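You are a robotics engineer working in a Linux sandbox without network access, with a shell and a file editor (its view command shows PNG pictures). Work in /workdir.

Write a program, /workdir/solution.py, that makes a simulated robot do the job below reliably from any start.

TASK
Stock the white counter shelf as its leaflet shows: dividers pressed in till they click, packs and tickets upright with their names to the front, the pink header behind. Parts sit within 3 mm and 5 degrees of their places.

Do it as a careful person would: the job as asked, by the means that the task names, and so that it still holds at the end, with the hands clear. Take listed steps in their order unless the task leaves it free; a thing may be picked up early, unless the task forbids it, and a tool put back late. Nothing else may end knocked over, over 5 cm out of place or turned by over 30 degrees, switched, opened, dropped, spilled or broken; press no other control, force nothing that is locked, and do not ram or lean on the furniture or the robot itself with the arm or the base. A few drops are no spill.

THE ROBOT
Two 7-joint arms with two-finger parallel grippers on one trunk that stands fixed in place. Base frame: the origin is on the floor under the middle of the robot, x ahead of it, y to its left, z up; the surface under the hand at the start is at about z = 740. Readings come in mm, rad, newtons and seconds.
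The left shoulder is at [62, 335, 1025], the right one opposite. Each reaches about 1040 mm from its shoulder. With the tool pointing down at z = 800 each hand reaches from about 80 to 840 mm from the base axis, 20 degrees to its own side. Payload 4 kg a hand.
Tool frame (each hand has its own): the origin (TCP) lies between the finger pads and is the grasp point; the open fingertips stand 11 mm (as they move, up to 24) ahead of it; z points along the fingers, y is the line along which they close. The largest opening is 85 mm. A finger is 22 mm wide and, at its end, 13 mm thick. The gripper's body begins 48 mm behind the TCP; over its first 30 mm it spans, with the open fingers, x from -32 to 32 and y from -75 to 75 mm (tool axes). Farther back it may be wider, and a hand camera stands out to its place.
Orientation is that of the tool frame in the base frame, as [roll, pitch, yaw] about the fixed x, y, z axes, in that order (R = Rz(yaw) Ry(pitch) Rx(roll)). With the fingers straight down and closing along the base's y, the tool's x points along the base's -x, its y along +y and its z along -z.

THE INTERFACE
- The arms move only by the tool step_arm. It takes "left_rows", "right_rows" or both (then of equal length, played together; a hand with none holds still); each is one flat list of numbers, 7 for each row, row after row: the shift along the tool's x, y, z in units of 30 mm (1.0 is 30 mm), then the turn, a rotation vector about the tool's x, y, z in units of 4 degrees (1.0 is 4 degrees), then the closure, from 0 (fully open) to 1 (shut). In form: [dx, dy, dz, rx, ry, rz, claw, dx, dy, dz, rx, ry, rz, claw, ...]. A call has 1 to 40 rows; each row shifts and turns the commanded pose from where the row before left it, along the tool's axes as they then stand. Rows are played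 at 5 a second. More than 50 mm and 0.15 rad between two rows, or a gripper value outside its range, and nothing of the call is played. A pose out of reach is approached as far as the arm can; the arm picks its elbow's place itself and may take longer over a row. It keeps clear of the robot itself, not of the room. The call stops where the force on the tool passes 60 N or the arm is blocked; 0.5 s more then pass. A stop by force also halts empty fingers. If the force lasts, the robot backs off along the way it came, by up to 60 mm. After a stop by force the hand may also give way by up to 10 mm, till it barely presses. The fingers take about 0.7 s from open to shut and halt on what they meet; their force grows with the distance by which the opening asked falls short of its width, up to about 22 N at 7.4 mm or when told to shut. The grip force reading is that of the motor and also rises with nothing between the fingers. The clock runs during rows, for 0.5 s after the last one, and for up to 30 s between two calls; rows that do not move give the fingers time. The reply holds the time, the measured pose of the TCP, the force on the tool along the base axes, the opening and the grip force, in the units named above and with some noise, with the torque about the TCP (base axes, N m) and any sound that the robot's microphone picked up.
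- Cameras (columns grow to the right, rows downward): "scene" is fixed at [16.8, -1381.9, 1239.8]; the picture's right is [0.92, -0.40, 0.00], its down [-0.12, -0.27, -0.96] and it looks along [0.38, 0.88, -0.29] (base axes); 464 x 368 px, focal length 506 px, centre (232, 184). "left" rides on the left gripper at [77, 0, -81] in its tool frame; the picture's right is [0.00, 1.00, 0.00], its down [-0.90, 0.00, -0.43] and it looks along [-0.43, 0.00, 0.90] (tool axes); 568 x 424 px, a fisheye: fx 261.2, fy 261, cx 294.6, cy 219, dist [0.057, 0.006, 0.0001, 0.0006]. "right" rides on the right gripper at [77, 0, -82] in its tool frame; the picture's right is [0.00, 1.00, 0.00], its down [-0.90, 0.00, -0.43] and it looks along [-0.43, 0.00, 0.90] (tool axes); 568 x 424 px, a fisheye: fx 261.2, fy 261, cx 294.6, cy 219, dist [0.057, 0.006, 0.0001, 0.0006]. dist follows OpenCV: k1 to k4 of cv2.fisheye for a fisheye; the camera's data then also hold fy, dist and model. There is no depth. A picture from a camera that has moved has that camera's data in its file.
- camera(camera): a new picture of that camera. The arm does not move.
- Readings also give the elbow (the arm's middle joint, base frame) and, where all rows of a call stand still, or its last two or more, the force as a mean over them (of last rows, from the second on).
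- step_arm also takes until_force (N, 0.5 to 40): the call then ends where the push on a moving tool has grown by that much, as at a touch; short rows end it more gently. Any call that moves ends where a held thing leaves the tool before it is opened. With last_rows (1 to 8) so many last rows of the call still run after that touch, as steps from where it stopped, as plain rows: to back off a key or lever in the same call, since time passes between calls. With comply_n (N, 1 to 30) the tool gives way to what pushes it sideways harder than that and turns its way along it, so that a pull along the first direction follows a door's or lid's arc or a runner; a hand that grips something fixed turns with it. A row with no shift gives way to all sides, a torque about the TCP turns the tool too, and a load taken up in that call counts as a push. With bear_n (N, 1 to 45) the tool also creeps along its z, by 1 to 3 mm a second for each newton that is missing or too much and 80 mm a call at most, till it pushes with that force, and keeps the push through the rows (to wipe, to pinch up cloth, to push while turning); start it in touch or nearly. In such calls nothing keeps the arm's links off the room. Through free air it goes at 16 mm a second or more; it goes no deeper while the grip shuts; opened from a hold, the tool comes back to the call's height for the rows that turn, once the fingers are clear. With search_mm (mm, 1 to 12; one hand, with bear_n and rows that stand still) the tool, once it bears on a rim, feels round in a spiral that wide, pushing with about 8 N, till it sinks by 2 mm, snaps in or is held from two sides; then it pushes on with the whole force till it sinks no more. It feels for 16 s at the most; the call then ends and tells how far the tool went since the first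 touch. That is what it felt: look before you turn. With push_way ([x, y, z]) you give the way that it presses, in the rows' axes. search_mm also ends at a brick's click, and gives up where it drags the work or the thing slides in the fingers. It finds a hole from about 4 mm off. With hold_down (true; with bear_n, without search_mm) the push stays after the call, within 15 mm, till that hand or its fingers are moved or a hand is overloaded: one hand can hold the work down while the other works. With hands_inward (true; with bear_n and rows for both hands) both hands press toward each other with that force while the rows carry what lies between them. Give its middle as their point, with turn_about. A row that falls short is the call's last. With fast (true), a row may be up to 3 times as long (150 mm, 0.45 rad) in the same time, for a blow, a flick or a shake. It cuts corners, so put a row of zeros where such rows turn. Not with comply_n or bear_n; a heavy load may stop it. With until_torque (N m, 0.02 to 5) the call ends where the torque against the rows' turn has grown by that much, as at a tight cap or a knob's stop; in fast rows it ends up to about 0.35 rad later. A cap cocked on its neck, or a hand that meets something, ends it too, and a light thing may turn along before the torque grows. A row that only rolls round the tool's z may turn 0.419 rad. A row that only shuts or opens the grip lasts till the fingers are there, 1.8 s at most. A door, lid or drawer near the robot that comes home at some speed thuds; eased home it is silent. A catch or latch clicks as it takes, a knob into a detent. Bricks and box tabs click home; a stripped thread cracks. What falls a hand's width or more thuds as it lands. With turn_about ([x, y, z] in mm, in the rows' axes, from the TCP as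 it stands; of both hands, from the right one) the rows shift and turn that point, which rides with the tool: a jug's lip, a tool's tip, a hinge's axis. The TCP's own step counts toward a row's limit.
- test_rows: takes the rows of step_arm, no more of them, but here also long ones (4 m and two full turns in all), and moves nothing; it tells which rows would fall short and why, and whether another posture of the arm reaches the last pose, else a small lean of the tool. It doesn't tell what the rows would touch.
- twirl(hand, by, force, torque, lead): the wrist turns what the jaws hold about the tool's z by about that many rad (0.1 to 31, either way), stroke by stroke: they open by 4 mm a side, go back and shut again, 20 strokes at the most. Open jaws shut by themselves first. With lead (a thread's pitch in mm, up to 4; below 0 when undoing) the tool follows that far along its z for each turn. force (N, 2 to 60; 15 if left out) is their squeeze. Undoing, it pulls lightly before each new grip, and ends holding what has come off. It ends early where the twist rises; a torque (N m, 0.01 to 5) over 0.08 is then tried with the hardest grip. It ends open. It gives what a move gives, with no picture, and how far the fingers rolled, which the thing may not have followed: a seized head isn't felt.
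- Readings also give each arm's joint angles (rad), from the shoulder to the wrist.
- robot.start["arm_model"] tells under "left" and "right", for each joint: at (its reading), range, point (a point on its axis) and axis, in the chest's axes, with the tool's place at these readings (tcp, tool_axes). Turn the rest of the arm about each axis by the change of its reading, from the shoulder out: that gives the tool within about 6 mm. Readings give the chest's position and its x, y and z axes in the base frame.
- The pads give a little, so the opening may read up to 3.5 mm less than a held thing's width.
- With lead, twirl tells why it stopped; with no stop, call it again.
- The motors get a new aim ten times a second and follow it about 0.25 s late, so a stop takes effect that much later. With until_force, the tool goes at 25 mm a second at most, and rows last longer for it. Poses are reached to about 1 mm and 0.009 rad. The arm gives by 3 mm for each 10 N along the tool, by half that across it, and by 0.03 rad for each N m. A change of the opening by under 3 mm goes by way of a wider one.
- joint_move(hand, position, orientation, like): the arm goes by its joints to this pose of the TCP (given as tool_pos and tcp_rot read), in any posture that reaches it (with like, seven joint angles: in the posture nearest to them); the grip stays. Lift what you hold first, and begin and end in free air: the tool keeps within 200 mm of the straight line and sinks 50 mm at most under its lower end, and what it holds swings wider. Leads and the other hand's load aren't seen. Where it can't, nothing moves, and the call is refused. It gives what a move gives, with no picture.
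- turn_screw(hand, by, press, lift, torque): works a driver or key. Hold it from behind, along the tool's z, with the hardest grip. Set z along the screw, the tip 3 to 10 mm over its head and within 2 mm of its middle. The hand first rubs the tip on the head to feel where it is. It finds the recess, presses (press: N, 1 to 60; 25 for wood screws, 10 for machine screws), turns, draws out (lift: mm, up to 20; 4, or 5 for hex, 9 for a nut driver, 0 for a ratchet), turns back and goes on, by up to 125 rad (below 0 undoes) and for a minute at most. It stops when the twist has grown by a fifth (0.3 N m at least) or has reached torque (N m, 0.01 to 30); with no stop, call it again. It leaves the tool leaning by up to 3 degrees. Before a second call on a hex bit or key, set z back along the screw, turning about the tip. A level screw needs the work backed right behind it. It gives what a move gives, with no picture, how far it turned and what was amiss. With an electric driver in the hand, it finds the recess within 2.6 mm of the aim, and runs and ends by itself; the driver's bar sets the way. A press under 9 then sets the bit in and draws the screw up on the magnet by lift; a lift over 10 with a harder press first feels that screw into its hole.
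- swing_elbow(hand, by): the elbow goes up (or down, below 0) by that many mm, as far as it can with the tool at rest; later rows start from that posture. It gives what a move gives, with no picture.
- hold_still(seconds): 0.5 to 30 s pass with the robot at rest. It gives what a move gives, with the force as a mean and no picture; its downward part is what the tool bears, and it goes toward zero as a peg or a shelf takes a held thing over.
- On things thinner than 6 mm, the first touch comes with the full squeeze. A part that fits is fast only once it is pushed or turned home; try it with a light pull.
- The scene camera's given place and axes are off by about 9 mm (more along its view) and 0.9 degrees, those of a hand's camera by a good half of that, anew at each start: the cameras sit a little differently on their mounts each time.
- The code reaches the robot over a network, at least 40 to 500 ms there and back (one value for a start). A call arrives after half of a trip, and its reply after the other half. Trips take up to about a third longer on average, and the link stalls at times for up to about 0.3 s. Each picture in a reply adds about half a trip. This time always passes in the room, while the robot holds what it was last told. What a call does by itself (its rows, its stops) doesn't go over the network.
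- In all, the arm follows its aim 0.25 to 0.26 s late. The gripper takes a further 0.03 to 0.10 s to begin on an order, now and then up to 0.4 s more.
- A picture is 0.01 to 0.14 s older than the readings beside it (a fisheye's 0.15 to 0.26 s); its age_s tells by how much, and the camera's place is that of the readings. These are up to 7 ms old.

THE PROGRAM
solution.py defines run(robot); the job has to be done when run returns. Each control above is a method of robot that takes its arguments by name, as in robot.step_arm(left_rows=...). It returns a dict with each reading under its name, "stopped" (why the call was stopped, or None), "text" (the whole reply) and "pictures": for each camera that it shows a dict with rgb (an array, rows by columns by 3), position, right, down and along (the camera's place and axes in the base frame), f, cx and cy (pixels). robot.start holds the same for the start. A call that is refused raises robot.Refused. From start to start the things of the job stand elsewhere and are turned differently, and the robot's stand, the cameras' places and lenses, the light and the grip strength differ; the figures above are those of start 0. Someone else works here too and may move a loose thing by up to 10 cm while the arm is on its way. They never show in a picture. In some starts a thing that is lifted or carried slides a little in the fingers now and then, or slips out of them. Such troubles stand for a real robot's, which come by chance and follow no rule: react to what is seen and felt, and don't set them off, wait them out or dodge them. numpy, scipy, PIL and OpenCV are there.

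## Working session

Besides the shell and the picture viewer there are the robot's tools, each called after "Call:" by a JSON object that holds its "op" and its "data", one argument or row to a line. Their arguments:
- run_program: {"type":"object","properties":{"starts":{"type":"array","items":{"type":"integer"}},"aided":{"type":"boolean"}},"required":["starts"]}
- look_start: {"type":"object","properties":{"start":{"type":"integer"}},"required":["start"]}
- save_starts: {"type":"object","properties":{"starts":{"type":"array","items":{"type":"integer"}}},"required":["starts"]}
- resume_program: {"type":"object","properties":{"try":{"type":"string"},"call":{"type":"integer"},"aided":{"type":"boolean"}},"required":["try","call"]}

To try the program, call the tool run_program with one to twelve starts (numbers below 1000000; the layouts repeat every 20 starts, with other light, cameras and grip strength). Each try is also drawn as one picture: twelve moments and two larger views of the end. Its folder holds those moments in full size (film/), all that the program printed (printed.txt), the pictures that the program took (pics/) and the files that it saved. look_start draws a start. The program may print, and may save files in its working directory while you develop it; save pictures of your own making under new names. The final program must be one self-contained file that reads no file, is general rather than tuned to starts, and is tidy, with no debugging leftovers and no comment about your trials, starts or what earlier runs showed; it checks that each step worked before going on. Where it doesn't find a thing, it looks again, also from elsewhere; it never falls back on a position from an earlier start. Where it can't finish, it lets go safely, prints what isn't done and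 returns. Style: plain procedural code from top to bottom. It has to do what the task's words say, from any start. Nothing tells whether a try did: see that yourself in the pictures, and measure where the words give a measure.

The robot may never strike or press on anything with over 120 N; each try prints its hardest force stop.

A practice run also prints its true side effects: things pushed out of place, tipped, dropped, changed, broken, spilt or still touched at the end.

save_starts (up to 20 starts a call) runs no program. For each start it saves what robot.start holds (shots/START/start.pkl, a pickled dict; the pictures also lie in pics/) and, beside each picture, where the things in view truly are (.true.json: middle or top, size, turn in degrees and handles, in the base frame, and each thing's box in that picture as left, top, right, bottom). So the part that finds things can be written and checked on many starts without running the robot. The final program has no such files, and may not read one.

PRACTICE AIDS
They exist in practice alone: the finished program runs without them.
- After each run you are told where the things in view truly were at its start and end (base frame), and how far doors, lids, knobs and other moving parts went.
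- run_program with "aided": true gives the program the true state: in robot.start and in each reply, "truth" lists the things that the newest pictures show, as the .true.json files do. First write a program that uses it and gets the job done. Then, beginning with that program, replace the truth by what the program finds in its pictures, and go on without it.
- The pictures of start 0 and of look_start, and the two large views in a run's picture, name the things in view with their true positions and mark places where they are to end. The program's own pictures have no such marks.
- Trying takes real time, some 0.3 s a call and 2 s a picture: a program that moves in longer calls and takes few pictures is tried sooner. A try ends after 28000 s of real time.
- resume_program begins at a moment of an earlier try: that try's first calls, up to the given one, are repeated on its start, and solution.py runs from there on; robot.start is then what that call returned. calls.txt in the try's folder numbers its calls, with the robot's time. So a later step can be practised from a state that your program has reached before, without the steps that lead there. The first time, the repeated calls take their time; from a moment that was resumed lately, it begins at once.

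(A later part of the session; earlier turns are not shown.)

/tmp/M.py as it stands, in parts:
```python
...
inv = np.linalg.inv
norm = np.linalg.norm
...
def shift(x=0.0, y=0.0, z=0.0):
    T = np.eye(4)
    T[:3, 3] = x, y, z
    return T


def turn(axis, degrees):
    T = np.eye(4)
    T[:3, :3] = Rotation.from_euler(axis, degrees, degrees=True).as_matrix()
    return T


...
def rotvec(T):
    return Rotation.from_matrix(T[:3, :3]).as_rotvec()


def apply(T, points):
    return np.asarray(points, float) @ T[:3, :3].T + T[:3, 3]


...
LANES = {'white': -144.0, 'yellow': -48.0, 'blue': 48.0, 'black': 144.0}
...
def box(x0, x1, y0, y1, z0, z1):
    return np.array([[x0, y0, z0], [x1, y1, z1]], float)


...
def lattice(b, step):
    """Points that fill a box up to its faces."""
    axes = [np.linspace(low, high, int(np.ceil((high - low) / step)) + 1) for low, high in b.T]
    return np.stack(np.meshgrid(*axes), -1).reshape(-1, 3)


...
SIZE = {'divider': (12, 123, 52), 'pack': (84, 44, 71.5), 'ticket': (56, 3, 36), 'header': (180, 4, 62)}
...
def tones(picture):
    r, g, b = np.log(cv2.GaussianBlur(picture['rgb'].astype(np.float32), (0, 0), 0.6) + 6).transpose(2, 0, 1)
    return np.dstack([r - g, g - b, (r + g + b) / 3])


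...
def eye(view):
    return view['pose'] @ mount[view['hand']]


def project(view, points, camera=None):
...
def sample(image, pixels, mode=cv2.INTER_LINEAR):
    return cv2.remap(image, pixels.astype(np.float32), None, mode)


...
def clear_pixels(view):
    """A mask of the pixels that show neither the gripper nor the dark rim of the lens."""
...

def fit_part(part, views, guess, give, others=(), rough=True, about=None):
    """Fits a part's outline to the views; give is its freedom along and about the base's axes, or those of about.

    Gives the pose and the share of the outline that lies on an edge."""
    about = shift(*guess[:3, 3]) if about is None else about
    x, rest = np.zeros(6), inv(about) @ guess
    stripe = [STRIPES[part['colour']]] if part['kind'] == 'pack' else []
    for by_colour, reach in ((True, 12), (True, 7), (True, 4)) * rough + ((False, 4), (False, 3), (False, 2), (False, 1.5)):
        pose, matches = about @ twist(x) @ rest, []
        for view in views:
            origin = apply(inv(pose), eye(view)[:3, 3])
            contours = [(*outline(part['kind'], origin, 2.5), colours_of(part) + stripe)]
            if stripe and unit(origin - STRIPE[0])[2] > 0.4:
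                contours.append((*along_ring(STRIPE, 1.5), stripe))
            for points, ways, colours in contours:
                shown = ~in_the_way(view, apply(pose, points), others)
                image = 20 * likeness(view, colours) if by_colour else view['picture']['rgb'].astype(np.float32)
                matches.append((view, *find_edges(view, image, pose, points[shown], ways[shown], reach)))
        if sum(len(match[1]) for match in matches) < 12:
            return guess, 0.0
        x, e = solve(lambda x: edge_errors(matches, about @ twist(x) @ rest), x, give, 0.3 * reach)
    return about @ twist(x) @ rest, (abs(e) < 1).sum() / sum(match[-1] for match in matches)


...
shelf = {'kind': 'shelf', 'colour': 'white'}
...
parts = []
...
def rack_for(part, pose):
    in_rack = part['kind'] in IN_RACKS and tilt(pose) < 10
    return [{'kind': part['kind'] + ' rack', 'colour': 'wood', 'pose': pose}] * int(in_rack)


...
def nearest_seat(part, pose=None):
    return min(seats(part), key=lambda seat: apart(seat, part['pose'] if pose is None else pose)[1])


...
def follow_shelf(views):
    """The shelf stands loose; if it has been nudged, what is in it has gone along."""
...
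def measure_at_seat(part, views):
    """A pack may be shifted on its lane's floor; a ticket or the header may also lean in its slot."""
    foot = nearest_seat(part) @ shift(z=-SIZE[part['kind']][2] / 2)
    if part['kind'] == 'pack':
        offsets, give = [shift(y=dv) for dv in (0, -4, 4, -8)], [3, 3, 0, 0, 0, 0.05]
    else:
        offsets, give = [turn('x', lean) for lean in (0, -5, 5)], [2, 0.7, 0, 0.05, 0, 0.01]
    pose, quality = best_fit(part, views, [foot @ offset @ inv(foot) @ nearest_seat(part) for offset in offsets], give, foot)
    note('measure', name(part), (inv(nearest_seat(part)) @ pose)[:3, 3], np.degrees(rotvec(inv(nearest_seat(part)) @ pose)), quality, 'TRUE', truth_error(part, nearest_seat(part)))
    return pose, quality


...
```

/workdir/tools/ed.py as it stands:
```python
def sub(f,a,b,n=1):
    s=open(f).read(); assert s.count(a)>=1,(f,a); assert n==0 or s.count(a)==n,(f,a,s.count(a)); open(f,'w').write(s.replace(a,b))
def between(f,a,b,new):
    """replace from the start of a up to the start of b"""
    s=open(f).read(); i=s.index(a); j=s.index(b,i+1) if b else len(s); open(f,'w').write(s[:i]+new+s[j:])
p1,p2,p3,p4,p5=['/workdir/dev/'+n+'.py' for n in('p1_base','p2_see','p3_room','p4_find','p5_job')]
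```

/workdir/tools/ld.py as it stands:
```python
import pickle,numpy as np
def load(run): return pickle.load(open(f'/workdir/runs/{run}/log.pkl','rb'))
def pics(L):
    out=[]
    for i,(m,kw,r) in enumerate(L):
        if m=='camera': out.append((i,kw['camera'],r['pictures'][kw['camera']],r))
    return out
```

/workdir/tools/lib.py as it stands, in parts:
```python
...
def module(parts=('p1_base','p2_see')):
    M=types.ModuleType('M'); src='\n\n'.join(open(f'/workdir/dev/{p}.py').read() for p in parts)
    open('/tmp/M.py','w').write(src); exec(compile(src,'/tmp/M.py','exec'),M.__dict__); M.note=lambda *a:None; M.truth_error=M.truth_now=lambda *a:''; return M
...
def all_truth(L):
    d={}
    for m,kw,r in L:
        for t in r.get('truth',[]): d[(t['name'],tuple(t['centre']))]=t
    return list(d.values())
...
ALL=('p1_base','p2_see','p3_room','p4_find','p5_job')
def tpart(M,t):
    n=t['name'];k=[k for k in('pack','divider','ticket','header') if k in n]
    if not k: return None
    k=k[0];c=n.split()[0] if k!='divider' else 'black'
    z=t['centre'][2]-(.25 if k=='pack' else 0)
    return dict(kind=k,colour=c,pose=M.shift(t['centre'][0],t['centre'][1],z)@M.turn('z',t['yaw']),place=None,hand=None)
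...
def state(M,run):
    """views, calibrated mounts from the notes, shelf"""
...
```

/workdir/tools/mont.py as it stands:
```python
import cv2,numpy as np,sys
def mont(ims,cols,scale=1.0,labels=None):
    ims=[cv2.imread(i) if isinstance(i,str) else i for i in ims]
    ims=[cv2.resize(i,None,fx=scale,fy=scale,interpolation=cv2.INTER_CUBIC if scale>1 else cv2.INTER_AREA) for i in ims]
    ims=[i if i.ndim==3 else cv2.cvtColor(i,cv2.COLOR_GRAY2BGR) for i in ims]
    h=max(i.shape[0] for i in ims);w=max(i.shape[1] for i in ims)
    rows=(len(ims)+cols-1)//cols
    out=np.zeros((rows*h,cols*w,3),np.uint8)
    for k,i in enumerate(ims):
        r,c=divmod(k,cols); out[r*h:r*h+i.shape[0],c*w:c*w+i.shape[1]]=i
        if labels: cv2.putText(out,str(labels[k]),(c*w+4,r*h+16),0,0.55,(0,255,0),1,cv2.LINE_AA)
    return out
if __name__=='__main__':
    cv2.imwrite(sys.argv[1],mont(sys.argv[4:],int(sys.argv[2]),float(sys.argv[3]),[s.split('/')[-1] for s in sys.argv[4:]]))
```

View /workdir/view/a.png

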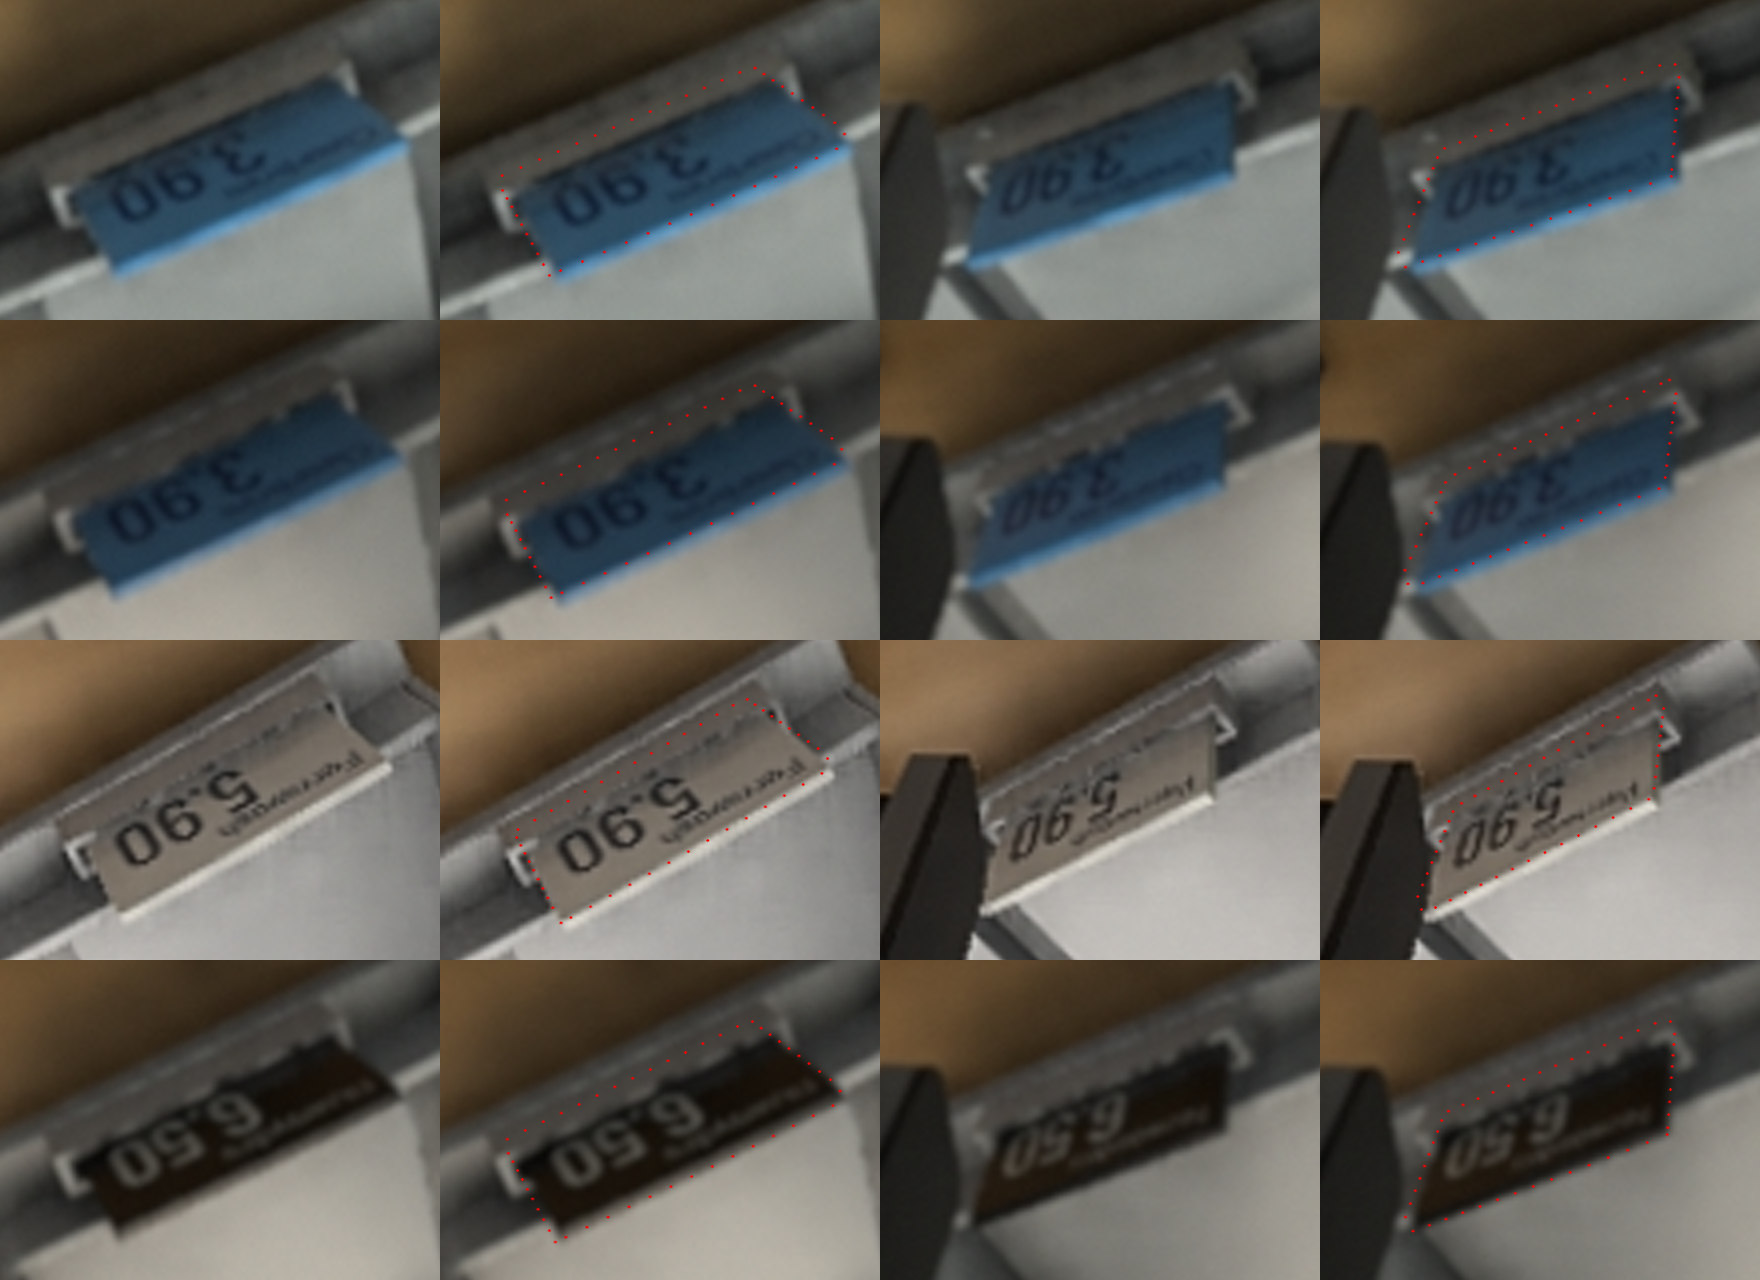

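```bash
cd /workdir/runs && grep -h "header" 014*/notes.txt 015*/notes.txt | grep -E "measure|seat|inspect|hover" | cut -c1-200 | head -20; echo; grep -c . 014*/notes.txt; grep -n "ticket" 014_start1/notes.txt | cut -c1-200 | head -30; grep -h "hover.*ticket" 016*/notes.txt | cut -c1-160 | head -50
```

```text
[901] hover pink header [0.09, -0.48, 0.0] 0.08 0.99 T[-0.5, 0.4, 0.0] y-0 t0
[924] inspect pink header [-0.2, 0.33, 0.36] [0.7, -0.06, 0.13] [0.9, 0.8, 0.86, 0.61] TRUE T[-0.2, 0.6, 0.0] y-0 t0
[903] hover pink header [0.25, -0.04, 0.0] 0.02 0.99 T[-0.2, -0.3, 0.0] y-0 t0
[921] inspect pink header [-0.22, 0.57, 0.22] [-0.09, 0.21, -0.16] [0.97, 0.7, 0.98, 0.58] TRUE T[-0.2, -0.0, 0.0] y0 t0

014_start1/notes.txt:252
014_start3/notes.txt:240
014_start6/notes.txt:226
014_start7/notes.txt:256
16:[58] found white ticket [286.62, 46.68] -90.02 0.65 0.95
17:[58] found yellow ticket [286.75, 196.81] -90.22 0.77 0.95
18:[58] found blue ticket [286.6, -28.6] -89.72 0.73 0.73
19:[58] found black ticket [286.02, 121.92] -90.22 0.65 0.69
209:[847] hover blue ticket [-1.29, 0.32, 0.0] 4.11 0.69 T[-0.3, 0.1, 0.0] y-4 t0
210:[849] hover blue ticket [0.65, -0.74, 0.0] -4.31 1.0 T[-1.0, 0.8, 0.0] y-0 t0
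211:[851] hover blue ticket [-0.43, 0.29, 0.0] -0.24 1.0 T[-0.6, 0.5, 0.0] y0 t0
212:[858] route blue ticket [306.02, -39.23] 56.0 40.0 40.0
213:[860] held blue ticket [-0.35, 0.0, 0.51] [0.0, -0.19, 0.0] [0.43, 0.4, 0.33, 0.0] T[-0.2, 0.3, 0.4] y-0 t1
214:[865] mouth blue ticket 0 0 11.4 [-0.1, -0.44, 11.41] T[-0.2, -0.3, 11.0] y-0 t0
215:[867] held blue ticket [0.21, 0.0, -0.37] [0.0, 0.09, 0.0] [0.41, 0.38, 0.2, 0.0] T[-0.4, 0.1, -0.6] y-0 t0
216:[874] mouth blue ticket 0 1 11.3 [-0.89, 0.47, 11.31] T[-1.2, 0.7, 11.0] y-0 t0
217:[876] held blue ticket [0.0, -0.0, -0.02] [-0.0, -0.0, -0.0] [0.39, 0.37, 0.26, 0.0] T[0.1, 0.1, -0.7] y-0 t0
218:[883] mouth blue ticket 1.2 0 10.5 [0.32, 0.97, 10.53] T[0.8, 1.7, 10.0] y-0 t1
219:[885] held blue ticket [0.18, -0.0, -0.14] [0.0, 0.07, 0.0] [0.41, 0.38, 0.25, 0.22] T[0.2, 0.3, -0.2] y-0 t0
220:[892] mouth blue ticket -1.2 0 11.5 [-1.25, 0.28, 11.49] T[-1.2, 0.7, 11.0] y-0 t0
221:[894] held blue ticket [-1.1, 0.0, -0.12] [-0.0, -3.93, 0.0] [0.89, 0.42, 0.37, 0.0] T[0.1, 1.6, -0.3] y-0 t0
222:[901] mouth blue ticket 0 -1 0.33 [-0.2, 0.04, 0.32] T[-0.2, 1.7, 0.0] y-0 t4
223:[902] home blue ticket 0.33 ['', '', ''] T[-0.2, 1.7, 0.0] y-0 t4
225:[908] inspect blue ticket [0.77, 1.81, 0.97] [-0.89, 0.11, 0.35] [0.96, 0.64, 0.96, 0.66] TRUE T[-0.2, 2.7, 0.0] y-0 t0
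226:[911] hover white ticket [-1.06, -0.1, 0.0] 0.19 1.0 T[-0.3, 0.5, 0.0] y-0 t0
227:[921] route white ticket [320.97, 50.58] 56.0 40.0 40.0
228:[923] held white ticket [1.94, 0.0, -1.9] [0.0, 4.82, 0.0] [0.89, 0.88, 0.9, 0.48] T[-0.2, -2.9, -1.8] y1 t0
229:[931] mouth white ticket 0 0 1.71 [0.38, -0.45, 1.72] T[0.8, -2.8, 0.0] y-0 t5
230:[932] home white ticket 2.01 ['', '', '', ''] T[0.8, -2.8, 0.0] y-0 t5
232:[938] inspect white ticket [1.1, -5.62, 0.43] [-2.52, 0.05, 0.15] [0.68, 0.8, 0.15, 0.71] TRUE T[-2.2, -24.8, -28.0] y-0 t90
233:[941] hover white ticket [-0.0, 0.0, 0.0] 0.0 0.0 T[-3.4, -17.9, -29.2] y-0 t90
234:[941] MISHAP the white ticket is not where it was
235:[950] again white ticket [289.11, 123.97, 766.0] 89.91 0.69 0.83
236:[953] hover white ticket [0.0, 0.0, 0.0] 0.0 0.0 T[-72.8, -116.0, -25.0] y0 t90
[62] hover blue ticket [-0.4, -0.12, 0.0] -0.0 1.0 0.74 T[-1.0, 0.4, 0.0] y-0 t0
[80] hover blue ticket [-0.94, 2.94, -0.18] -0.07 0.87 0.28 T[-0.8, -1.1, 0.1] y-0 t0
[62] hover blue ticket [-0.2, -0.15, 0.0] -0.3 1.0 0.79 T[-0.4, 0.6, 0.0] y-0 t0
[78] hover blue ticket [0.14, 2.57, -0.22] 0.13 0.85 0.36 T[0.1, -0.6, 0.1] y-0 t0
[100] hover blue ticket [0.08, -0.1, 0.02] 0.04 0.96 0.55 T[0.3, 0.6, -0.2] y-0 t12
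[114] hover blue ticket [0.41, 2.34, -0.21] 0.21 0.8 0.29 T[-0.1, -1.0, 0.2] y-0 t0
[128] hover blue ticket [-0.6, -0.46, 0.07] 0.25 0.72 0.42 T[-2.6, -7.3, -9.9] y-0 t0
[62] hover blue ticket [0.41, -0.33, 0.0] -0.3 1.0 0.76 T[-1.5, -0.2, 0.0] y-0 t0
[76] hover blue ticket [0.38, 2.47, -0.17] 0.18 0.87 0.34 T[-1.4, -1.7, 0.2] y-0 t0
[94] hover blue ticket [-0.24, 2.9, -0.24] 0.12 0.87 0.4 T[-1.1, -1.7, 0.2] y-0 t0
[113] hover blue ticket [0.41, 2.21, -0.21] 0.19 0.85 0.34 T[-1.2, -1.5, 0.2] y-0 t0
[146] hover blue ticket [0.49, 2.46, -0.23] 0.18 0.85 0.4 T[-0.4, -1.9, 0.3] y-0 t0
[166] hover blue ticket [-1.04, 5.47, -0.75] 0.05 0.53 0.22 T[-5.8, -10.1, -9.5] y-0 t6
[168] hover blue ticket [0.05, 0.13, -0.02] -0.44 0.69 0.22 T[-5.8, -10.2, -9.5] y0 t6
[63] hover blue ticket [0.07, -0.6, 0.0] -0.29 1.0 0.72 T[-0.0, 0.2, 0.0] y-0 t0
[80] hover blue ticket [0.26, 2.0, -0.17] 0.09 0.8 0.46 T[-0.3, -1.9, 0.2] y-0 t0
[94] hover blue ticket [0.34, 2.16, -0.19] 0.25 0.83 0.38 T[0.3, -1.8, 0.2] y-1 t0
[114] hover blue ticket [0.33, 1.75, -0.15] -0.04 0.83 0.42 T[0.1, -1.6, 0.2] y-0 t0
[141] hover blue ticket [0.21, 0.19, -0.03] 0.24 0.86 0.38 T[0.7, -1.9, 2.3] y-1 t0
[158] hover blue ticket [-2.38, 5.99, -0.65] 10.78 0.3 0.05 T[-1.7, -33.9, -24.4] y-11 t90
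[180] hover white ticket [-0.26, 1.07, 0.0] 3.73 1.0 0.68 T[0.4, 0.0, 0.0] y-1 t0
[182] hover white ticket [0.15, 0.38, 0.0] -0.52 1.0 0.69 T[0.2, -0.4, 0.0] y-0 t0
[208] hover white ticket [0.03, 2.06, -0.17] 0.17 0.87 0.35 T[0.6, -1.9, 0.2] y-0 t0
[240] hover black ticket [0.04, 0.4, 0.0] -0.27 0.89 0.67 T[0.4, -0.3, 0.0] y0 t0
[63] hover blue ticket [-0.45, 0.11, 0.0] -0.5 1.0 0.68 T[-1.2, -0.2, 0.0] y0 t0
[81] hover blue ticket [-0.66, 2.73, -0.21] -0.21 0.83 0.34 T[-0.9, -0.7, 0.1] y-0 t0
[99] hover blue ticket [0.18, 2.33, -0.24] -0.08 0.85 0.36 T[-1.2, -1.0, 0.2] y-0 t0
[119] hover blue ticket [-0.25, 2.87, -0.25] -0.01 0.83 0.35 T[-0.9, -1.0, 0.2] y-1 t0
[146] hover blue ticket [-0.08, 0.26, 0.03] 0.07 0.92 0.47 T[-0.2, -0.3, -0.3] y-0 t6
[165] hover blue ticket [-0.12, 0.34, 0.04] 0.84 0.92 0.47 T[-0.3, -0.8, -1.0] y-1 t6
[182] hover blue ticket [-0.05, 0.2, 0.02] -0.41 0.92 0.47 T[-0.3, -0.7, -0.6] y-0 t6
[194] hover white ticket [-0.21, -0.16, 0.0] -0.35 0.98 0.61 T[-1.2, 0.2, 0.0] y0 t0
[216] hover black ticket [-0.36, 0.86, 0.0] 0.5 0.82 0.53 T[-1.0, -0.4, 0.0] y-0 t0
[235] hover yellow ticket [-0.38, 0.12, 0.0] 0.28 0.71 0.44 T[-1.2, -0.1, 0.0] y0 t0
[259] hover yellow ticket [-0.93, 0.0, 1.5] 0.0 0.99 0.97 T[-0.3, -0.7, -1.9] y-38 t90
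[277] hover yellow ticket [-0.46, -0.0, -1.33] -0.0 0.99 0.97 T[-0.7, 0.5, 1.7] y-82 t90
```

```bash
cd /workdir/tools && cp -r ../dev ../dev_016 && python - <<'E'
from ed import *
sub(p2,'''def fit_part(part, views, guess, give, others=(), rough=True, about=None):''','''def crease(kind, origin):
    """Points on the edge where a card's face meets its top; it lies close to the outline and is easily taken for it."""
    half = np.divide(SIZE[kind], 2)
    edge = lattice(box(-1, 1, 1, 1, 1, 1) * half * [1, np.sign(origin[1]), 1], 2.5)
    shown = np.full(len(edge), origin[2] > half[2] and abs(origin[1]) > 0.2 * norm(origin))
    return edge[shown], np.tile([1.0, 0, 0], (shown.sum(), 1))


def fit_part(part, views, guess, give, others=(), rough=True, about=None):''')
sub(p2,'''    for by_colour, reach in ((True, 12), (True, 7), (True, 4)) * rough + ((False, 4), (False, 3), (False, 2), (False, 1.5)):
''','''    card = part['kind'] in ('ticket', 'header') and not rough
    stages = [(True, 12), (True, 7), (True, 4)] * rough + [(False, 4), (False, 3)] * (not card) + [(False, 2), (False, 1.5)]
    for by_colour, reach in stages:
''')
sub(p2,'''            for points, ways, colours in contours:
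''','''            if card:
                contours.append((*crease(part['kind'], origin), None))
            for points, ways, colours in contours:
''')
sub(p5,'''[turn('x', lean) for lean in (0, -5, 5)], [2, 0.7, 0, 0.05, 0, 0.01]''','''[turn('x', lean) for lean in (0, -2, 2, -4, 4, -6, 6)], [2, 0.7, 0, 0.05, 0, 0.01]''')
E
cat > t21.py <<'E'
from lib import *
import re
M=module(ALL)
for run in ['016_start%d'%s for s in (1,2,5,10,14)]:
    L,V,S=state(M,run)
    for line in open(f'/workdir/runs/{run}/notes.txt'):
        m=re.match(r'\[(\d+)\] measure (\w+) ticket .*TRUE (.*)',line)
        if not m: continue
        call,col=int(m[1]),m[2]
        vs=[v for v in V if v['i']<=call][-2:]
        part=dict(kind='ticket',colour=col,place=(M.LANES[col],-75,29),pose=M.shelf['pose']@M.shift(M.LANES[col],-75,29))
        M.parts[:]=[part]
        M.follow_shelf(vs)
        Q=[]
        M.note=lambda *a:Q.append(a[1]) if a[0]=='fits' else None
        pose,q=M.measure_at_seat(part,vs)
        seat=M.nearest_seat(part)
        print(run,call,col,(M.inv(seat)@pose)[:2,3].round(1),np.degrees(M.rotvec(M.inv(seat)@pose))[0].round(1),Q[0].round(2),m[3])
E
python t21.py
```

```text
016_start1 77 blue [-0.2  0.1] -1.1 [0.69 0.69 0.67 0.68 0.7  0.22 0.69] T[-1.3, 0.5, 0.0] y-0 t0
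016_start2 77 blue [ 0.7 -0.5] -0.5 [0.93 0.93 0.93 0.54 0.71 0.55 0.72] T[0.7, -1.4, 0.0] y-0 t0
016_start2 91 blue [-0.  -0.6] -0.7 [0.94 0.94 0.93 0.5  0.73 0.51 0.71] T[0.6, -1.3, 0.0] y-0 t0
016_start2 111 blue [ 0.1 -0.7] -0.6 [0.9  0.89 0.89 0.5  0.74 0.51 0.74] T[0.6, -1.5, 0.0] y-0 t0
016_start2 128 blue [ 0.8 -0.6] -0.3 [0.94 0.94 0.94 0.52 0.75 0.51 0.75] T[1.7, -1.6, 0.0] y-0 t0
016_start2 155 blue [ 0.1 -1.6] 5.5 [0.53 0.42 0.46 0.4  0.6  0.22 0.63] T[3.2, -26.9, -28.0] y-0 t90
016_start2 205 white [-0.1 -0.6] -0.6 [0.93 0.94 0.93 0.53 0.73 0.57 0.71] T[0.5, -1.5, 0.0] y-0 t0
016_start2 237 white [ 0.1 -0.5] -0.4 [0.9  0.91 0.92 0.63 0.72 0.64 0.71] T[0.9, -1.7, 0.0] y-0 t0
016_start5 78 blue [ 0.3 -0.2] 0.0 [0.79 0.69 0.72 0.31 0.63 0.35 0.62] T[-0.8, 0.4, 0.0] y-1 t0
016_start5 96 blue [ 0.5 -0.2] 0.1 [0.76 0.79 0.8  0.26 0.62 0.34 0.65] T[-0.7, 0.2, 0.0] y-0 t0
016_start5 116 blue [ 0.1 -0.3] -0.1 [0.75 0.79 0.75 0.26 0.62 0.29 0.62] T[-0.9, 0.3, 0.0] y-1 t0
016_start5 133 blue [ 0.  -1.2] 3.9 [0.35 0.39 0.72 0.39 0.68 0.08 0.66] T[1.0, -6.9, -11.0] y-1 t6
016_start5 213 white [0.7 0.1] -1.0 [0.89 0.89 0.68 0.48 0.65 0.46 0.7 ] T[0.2, 0.5, 0.0] y0 t0
016_start5 232 black [ 0.3 -0.3] 0.5 [0.57 0.57 0.55 0.58 0.43 0.57 0.32] T[-1.6, -0.0, 0.0] y1 t0
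016_start10 75 blue [-0.2 -0.5] -0.2 [0.93 0.94 0.94 0.39 0.68 0.52 0.72] T[-0.4, 0.3, 0.0] y-0 t0
016_start10 111 blue [-0.3 -0.1] -0.5 [0.92 0.94 0.77 0.38 0.71 0.43 0.7 ] T[-0.1, 0.2, 0.0] y-0 t0
016_start10 125 blue [ 0.  -1.1] 3.7 [0.45 0.25 0.5  0.39 0.51 0.3  0.29] T[-3.8, -8.6, -11.0] y-0 t0
016_start14 73 blue [-0.3 -0. ] -1.3 [0.86 0.82 0.71 0.22 0.72 0.28 0.72] T[-1.6, -0.5, 0.0] y-0 t0
016_start14 91 blue [-0.6 -0.2] -0.1 [0.84 0.88 0.86 0.34 0.69 0.35 0.7 ] T[-1.6, -0.3, 0.0] y-0 t0
016_start14 110 blue [-0.7 -0.1] -0.0 [0.79 0.82 0.82 0.32 0.64 0.31 0.63] T[-1.7, -0.5, 0.0] y-0 t0
016_start14 128 blue [-0.1 -0.3] -0.3 [0.85 0.88 0.88 0.26 0.72 0.32 0.71] T[-0.3, -0.6, 0.0] y-0 t0
016_start14 143 blue [-0.1 -0.2] 0.0 [0.8  0.82 0.79 0.3  0.69 0.33 0.68] T[-0.1, -0.5, 0.0] y-0 t0
016_start14 163 blue [ 0.6 -1.2] 4.2 [0.38 0.41 0.8  0.43 0.7  0.12 0.72] T[-5.4, -6.3, -11.0] y-0 t6
```

```bash
cd /workdir/tools && cat > t22.py <<'E'
from lib import *
import re
M=module(ALL)
def patch(pose,views):
    origins = M.apply(M.inv(pose), [M.eye(view)[:3, 3] for view in views])
    view = views[(origins[:, 1] / M.norm(origins, axis=1) ** 3).argmin()]
    x,z=np.meshgrid(np.arange(-24,24.1),np.arange(15,-5.1,-1))
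    face=M.apply(pose,np.dstack([x,x*0-1.5,z]))
    return M.sample(M.tones(view['picture']),M.project(view,face))[...,2]
def ncc(a,b):
    a,b=[cv2.GaussianBlur(p,(0,0),1.2)-cv2.GaussianBlur(p,(0,0),6) for p in (a,b)]
    return cv2.matchTemplate(a,b[2:-2,2:-2],cv2.TM_CCOEFF_NORMED).max()
ims=[]
for run in ['016_start%d'%s for s in (1,2,5,10,14)]:
    L,V,S=state(M,run)
    T={t['name'].split()[0]:tpart(M,t) for t in all_truth(L[:58]) if 'ticket' in t['name']}
    ref={}
    sv=[v for v in V if v['i']<=60][-3:]
    for c,p in T.items():
        p['pose']=M.fit_part(p,sv,p['pose'],M.ON_THE_LEVEL,M.rack_for(p,p['pose']))[0]
        ref[c]=patch(p['pose'],sv)
    for line in open(f'/workdir/runs/{run}/notes.txt'):
        m=re.match(r'\[(\d+)\] measure (\w+) ticket .*TRUE (.*)',line)
        if not m: continue
        call,col=int(m[1]),m[2]
        vs=[v for v in V if v['i']<=call][-2:]
        part=dict(kind='ticket',colour=col,place=(M.LANES[col],-75,29),pose=M.shelf['pose']@M.shift(M.LANES[col],-75,29))
        M.parts[:]=[part]
        M.follow_shelf(vs)
        pose,q=M.measure_at_seat(part,vs)
        p=patch(pose,vs)
        print(run,call,col,round(q,2),round(ncc(p,ref[col]),2),[round(ncc(p,r),2) for c,r in ref.items() if c!=col],m[3])
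        ims.append(np.vstack([cv2.normalize(a,None,0,255,cv2.NORM_MINMAX).astype(np.uint8) for a in (ref[col],p)]))
cv2.imwrite('/workdir/view/a.png',mont(ims,8,3))
E
python t22.py
```

```text
016_start1 77 blue 0.69 0.92 [np.float32(0.86), np.float32(0.75), np.float32(-0.17)] T[-1.3, 0.5, 0.0] y-0 t0
016_start2 77 blue 0.93 0.9 [np.float32(0.67), np.float32(0.76), np.float32(-0.27)] T[0.7, -1.4, 0.0] y-0 t0
016_start2 91 blue 0.94 0.91 [np.float32(0.7), np.float32(0.77), np.float32(-0.23)] T[0.6, -1.3, 0.0] y-0 t0
016_start2 111 blue 0.9 0.9 [np.float32(0.68), np.float32(0.76), np.float32(-0.25)] T[0.6, -1.5, 0.0] y-0 t0
016_start2 128 blue 0.94 0.9 [np.float32(0.67), np.float32(0.76), np.float32(-0.25)] T[1.7, -1.6, 0.0] y-0 t0
016_start2 155 blue 0.63 -0.02 [np.float32(-0.08), np.float32(0.07), np.float32(0.2)] T[3.2, -26.9, -28.0] y-0 t90
016_start2 205 white 0.93 0.82 [np.float32(0.75), np.float32(0.83), np.float32(-0.18)] T[0.5, -1.5, 0.0] y-0 t0
016_start2 237 white 0.9 0.85 [np.float32(0.74), np.float32(0.85), np.float32(-0.21)] T[0.9, -1.7, 0.0] y-0 t0
016_start5 78 blue 0.79 0.95 [np.float32(0.85), np.float32(0.81), np.float32(-0.29)] T[-0.8, 0.4, 0.0] y-1 t0
016_start5 96 blue 0.76 0.96 [np.float32(0.88), np.float32(0.81), np.float32(-0.23)] T[-0.7, 0.2, 0.0] y-0 t0
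016_start5 116 blue 0.75 0.96 [np.float32(0.87), np.float32(0.8), np.float32(-0.28)] T[-0.9, 0.3, 0.0] y-1 t0
016_start5 133 blue 0.72 0.02 [np.float32(0.09), np.float32(0.24), np.float32(0.13)] T[1.0, -6.9, -11.0] y-1 t6
016_start5 213 white 0.89 0.94 [np.float32(0.76), np.float32(0.86), np.float32(-0.29)] T[0.2, 0.5, 0.0] y0 t0
016_start5 232 black 0.57 0.92 [np.float32(-0.2), np.float32(-0.03), np.float32(-0.12)] T[-1.6, -0.0, 0.0] y1 t0
016_start10 75 blue 0.93 0.7 [np.float32(0.69), np.float32(0.76), np.float32(-0.17)] T[-0.4, 0.3, 0.0] y-0 t0
016_start10 111 blue 0.92 0.67 [np.float32(0.66), np.float32(0.74), np.float32(-0.18)] T[-0.1, 0.2, 0.0] y-0 t0
016_start10 125 blue 0.51 -0.06 [np.float32(-0.11), np.float32(-0.06), np.float32(0.03)] T[-3.8, -8.6, -11.0] y-0 t0
016_start14 73 blue 0.86 0.9 [np.float32(0.82), np.float32(0.77), np.float32(-0.07)] T[-1.6, -0.5, 0.0] y-0 t0
016_start14 91 blue 0.84 0.91 [np.float32(0.84), np.float32(0.77), np.float32(-0.05)] T[-1.6, -0.3, 0.0] y-0 t0
016_start14 110 blue 0.79 0.9 [np.float32(0.84), np.float32(0.78), np.float32(-0.09)] T[-1.7, -0.5, 0.0] y-0 t0
016_start14 128 blue 0.85 0.89 [np.float32(0.83), np.float32(0.76), np.float32(-0.04)] T[-0.3, -0.6, 0.0] y-0 t0
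016_start14 143 blue 0.8 0.89 [np.float32(0.85), np.float32(0.77), np.float32(-0.05)] T[-0.1, -0.5, 0.0] y-0 t0
016_start14 163 blue 0.8 0.21 [np.float32(-0.05), np.float32(0.18), np.float32(0.13)] T[-5.4, -6.3, -11.0] y-0 t6
```

View /workdir/view/a.png

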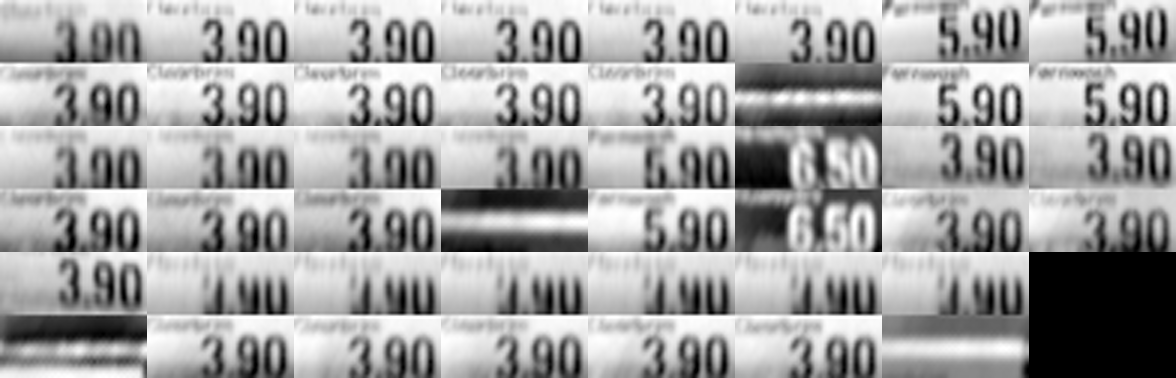

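```bash
cd /workdir/tools && cat > t23.py <<'E'
from lib import *
M=module(ALL)
ims=[]
for run in ['016_start1','016_start5']:
    L,V,S=state(M,run)
    P=[tpart(M,t) for t in all_truth(L[:58]) if 'ticket' in t['name'] or 'header' in t['name']]
    for p in P:
        if p['colour'] not in('yellow','pink','blue'): continue
        for side in(-1,1):
            vs=[v for v in V if v['i']<60]
            pose=p['pose']@M.turn('z',0 if side<0 else 180)
            o=M.apply(M.inv(pose),[M.eye(v)[:3,3] for v in vs])
            w,t,h=M.SIZE[p['kind']]
            x,z=np.meshgrid(np.linspace(-w/2-3,w/2+3,300),np.linspace(h/2+3,-h/2,150))
            pts=M.apply(pose,np.dstack([x,x*0-t/2,z]))
            sc=[o[i,1]/M.norm(o[i])**3*M.sample(M.clear_pixels(v),M.project(v,pts),cv2.INTER_NEAREST).mean()**4 for i,v in enumerate(vs)]
            v=vs[np.argmin(sc)]
            ims.append(M.sample(v['picture']['rgb'][...,::-1].copy(),M.project(v,pts)))
cv2.imwrite('/workdir/view/a.png',mont(ims,4))
E
python t23.py
```

```text
(no output)
```

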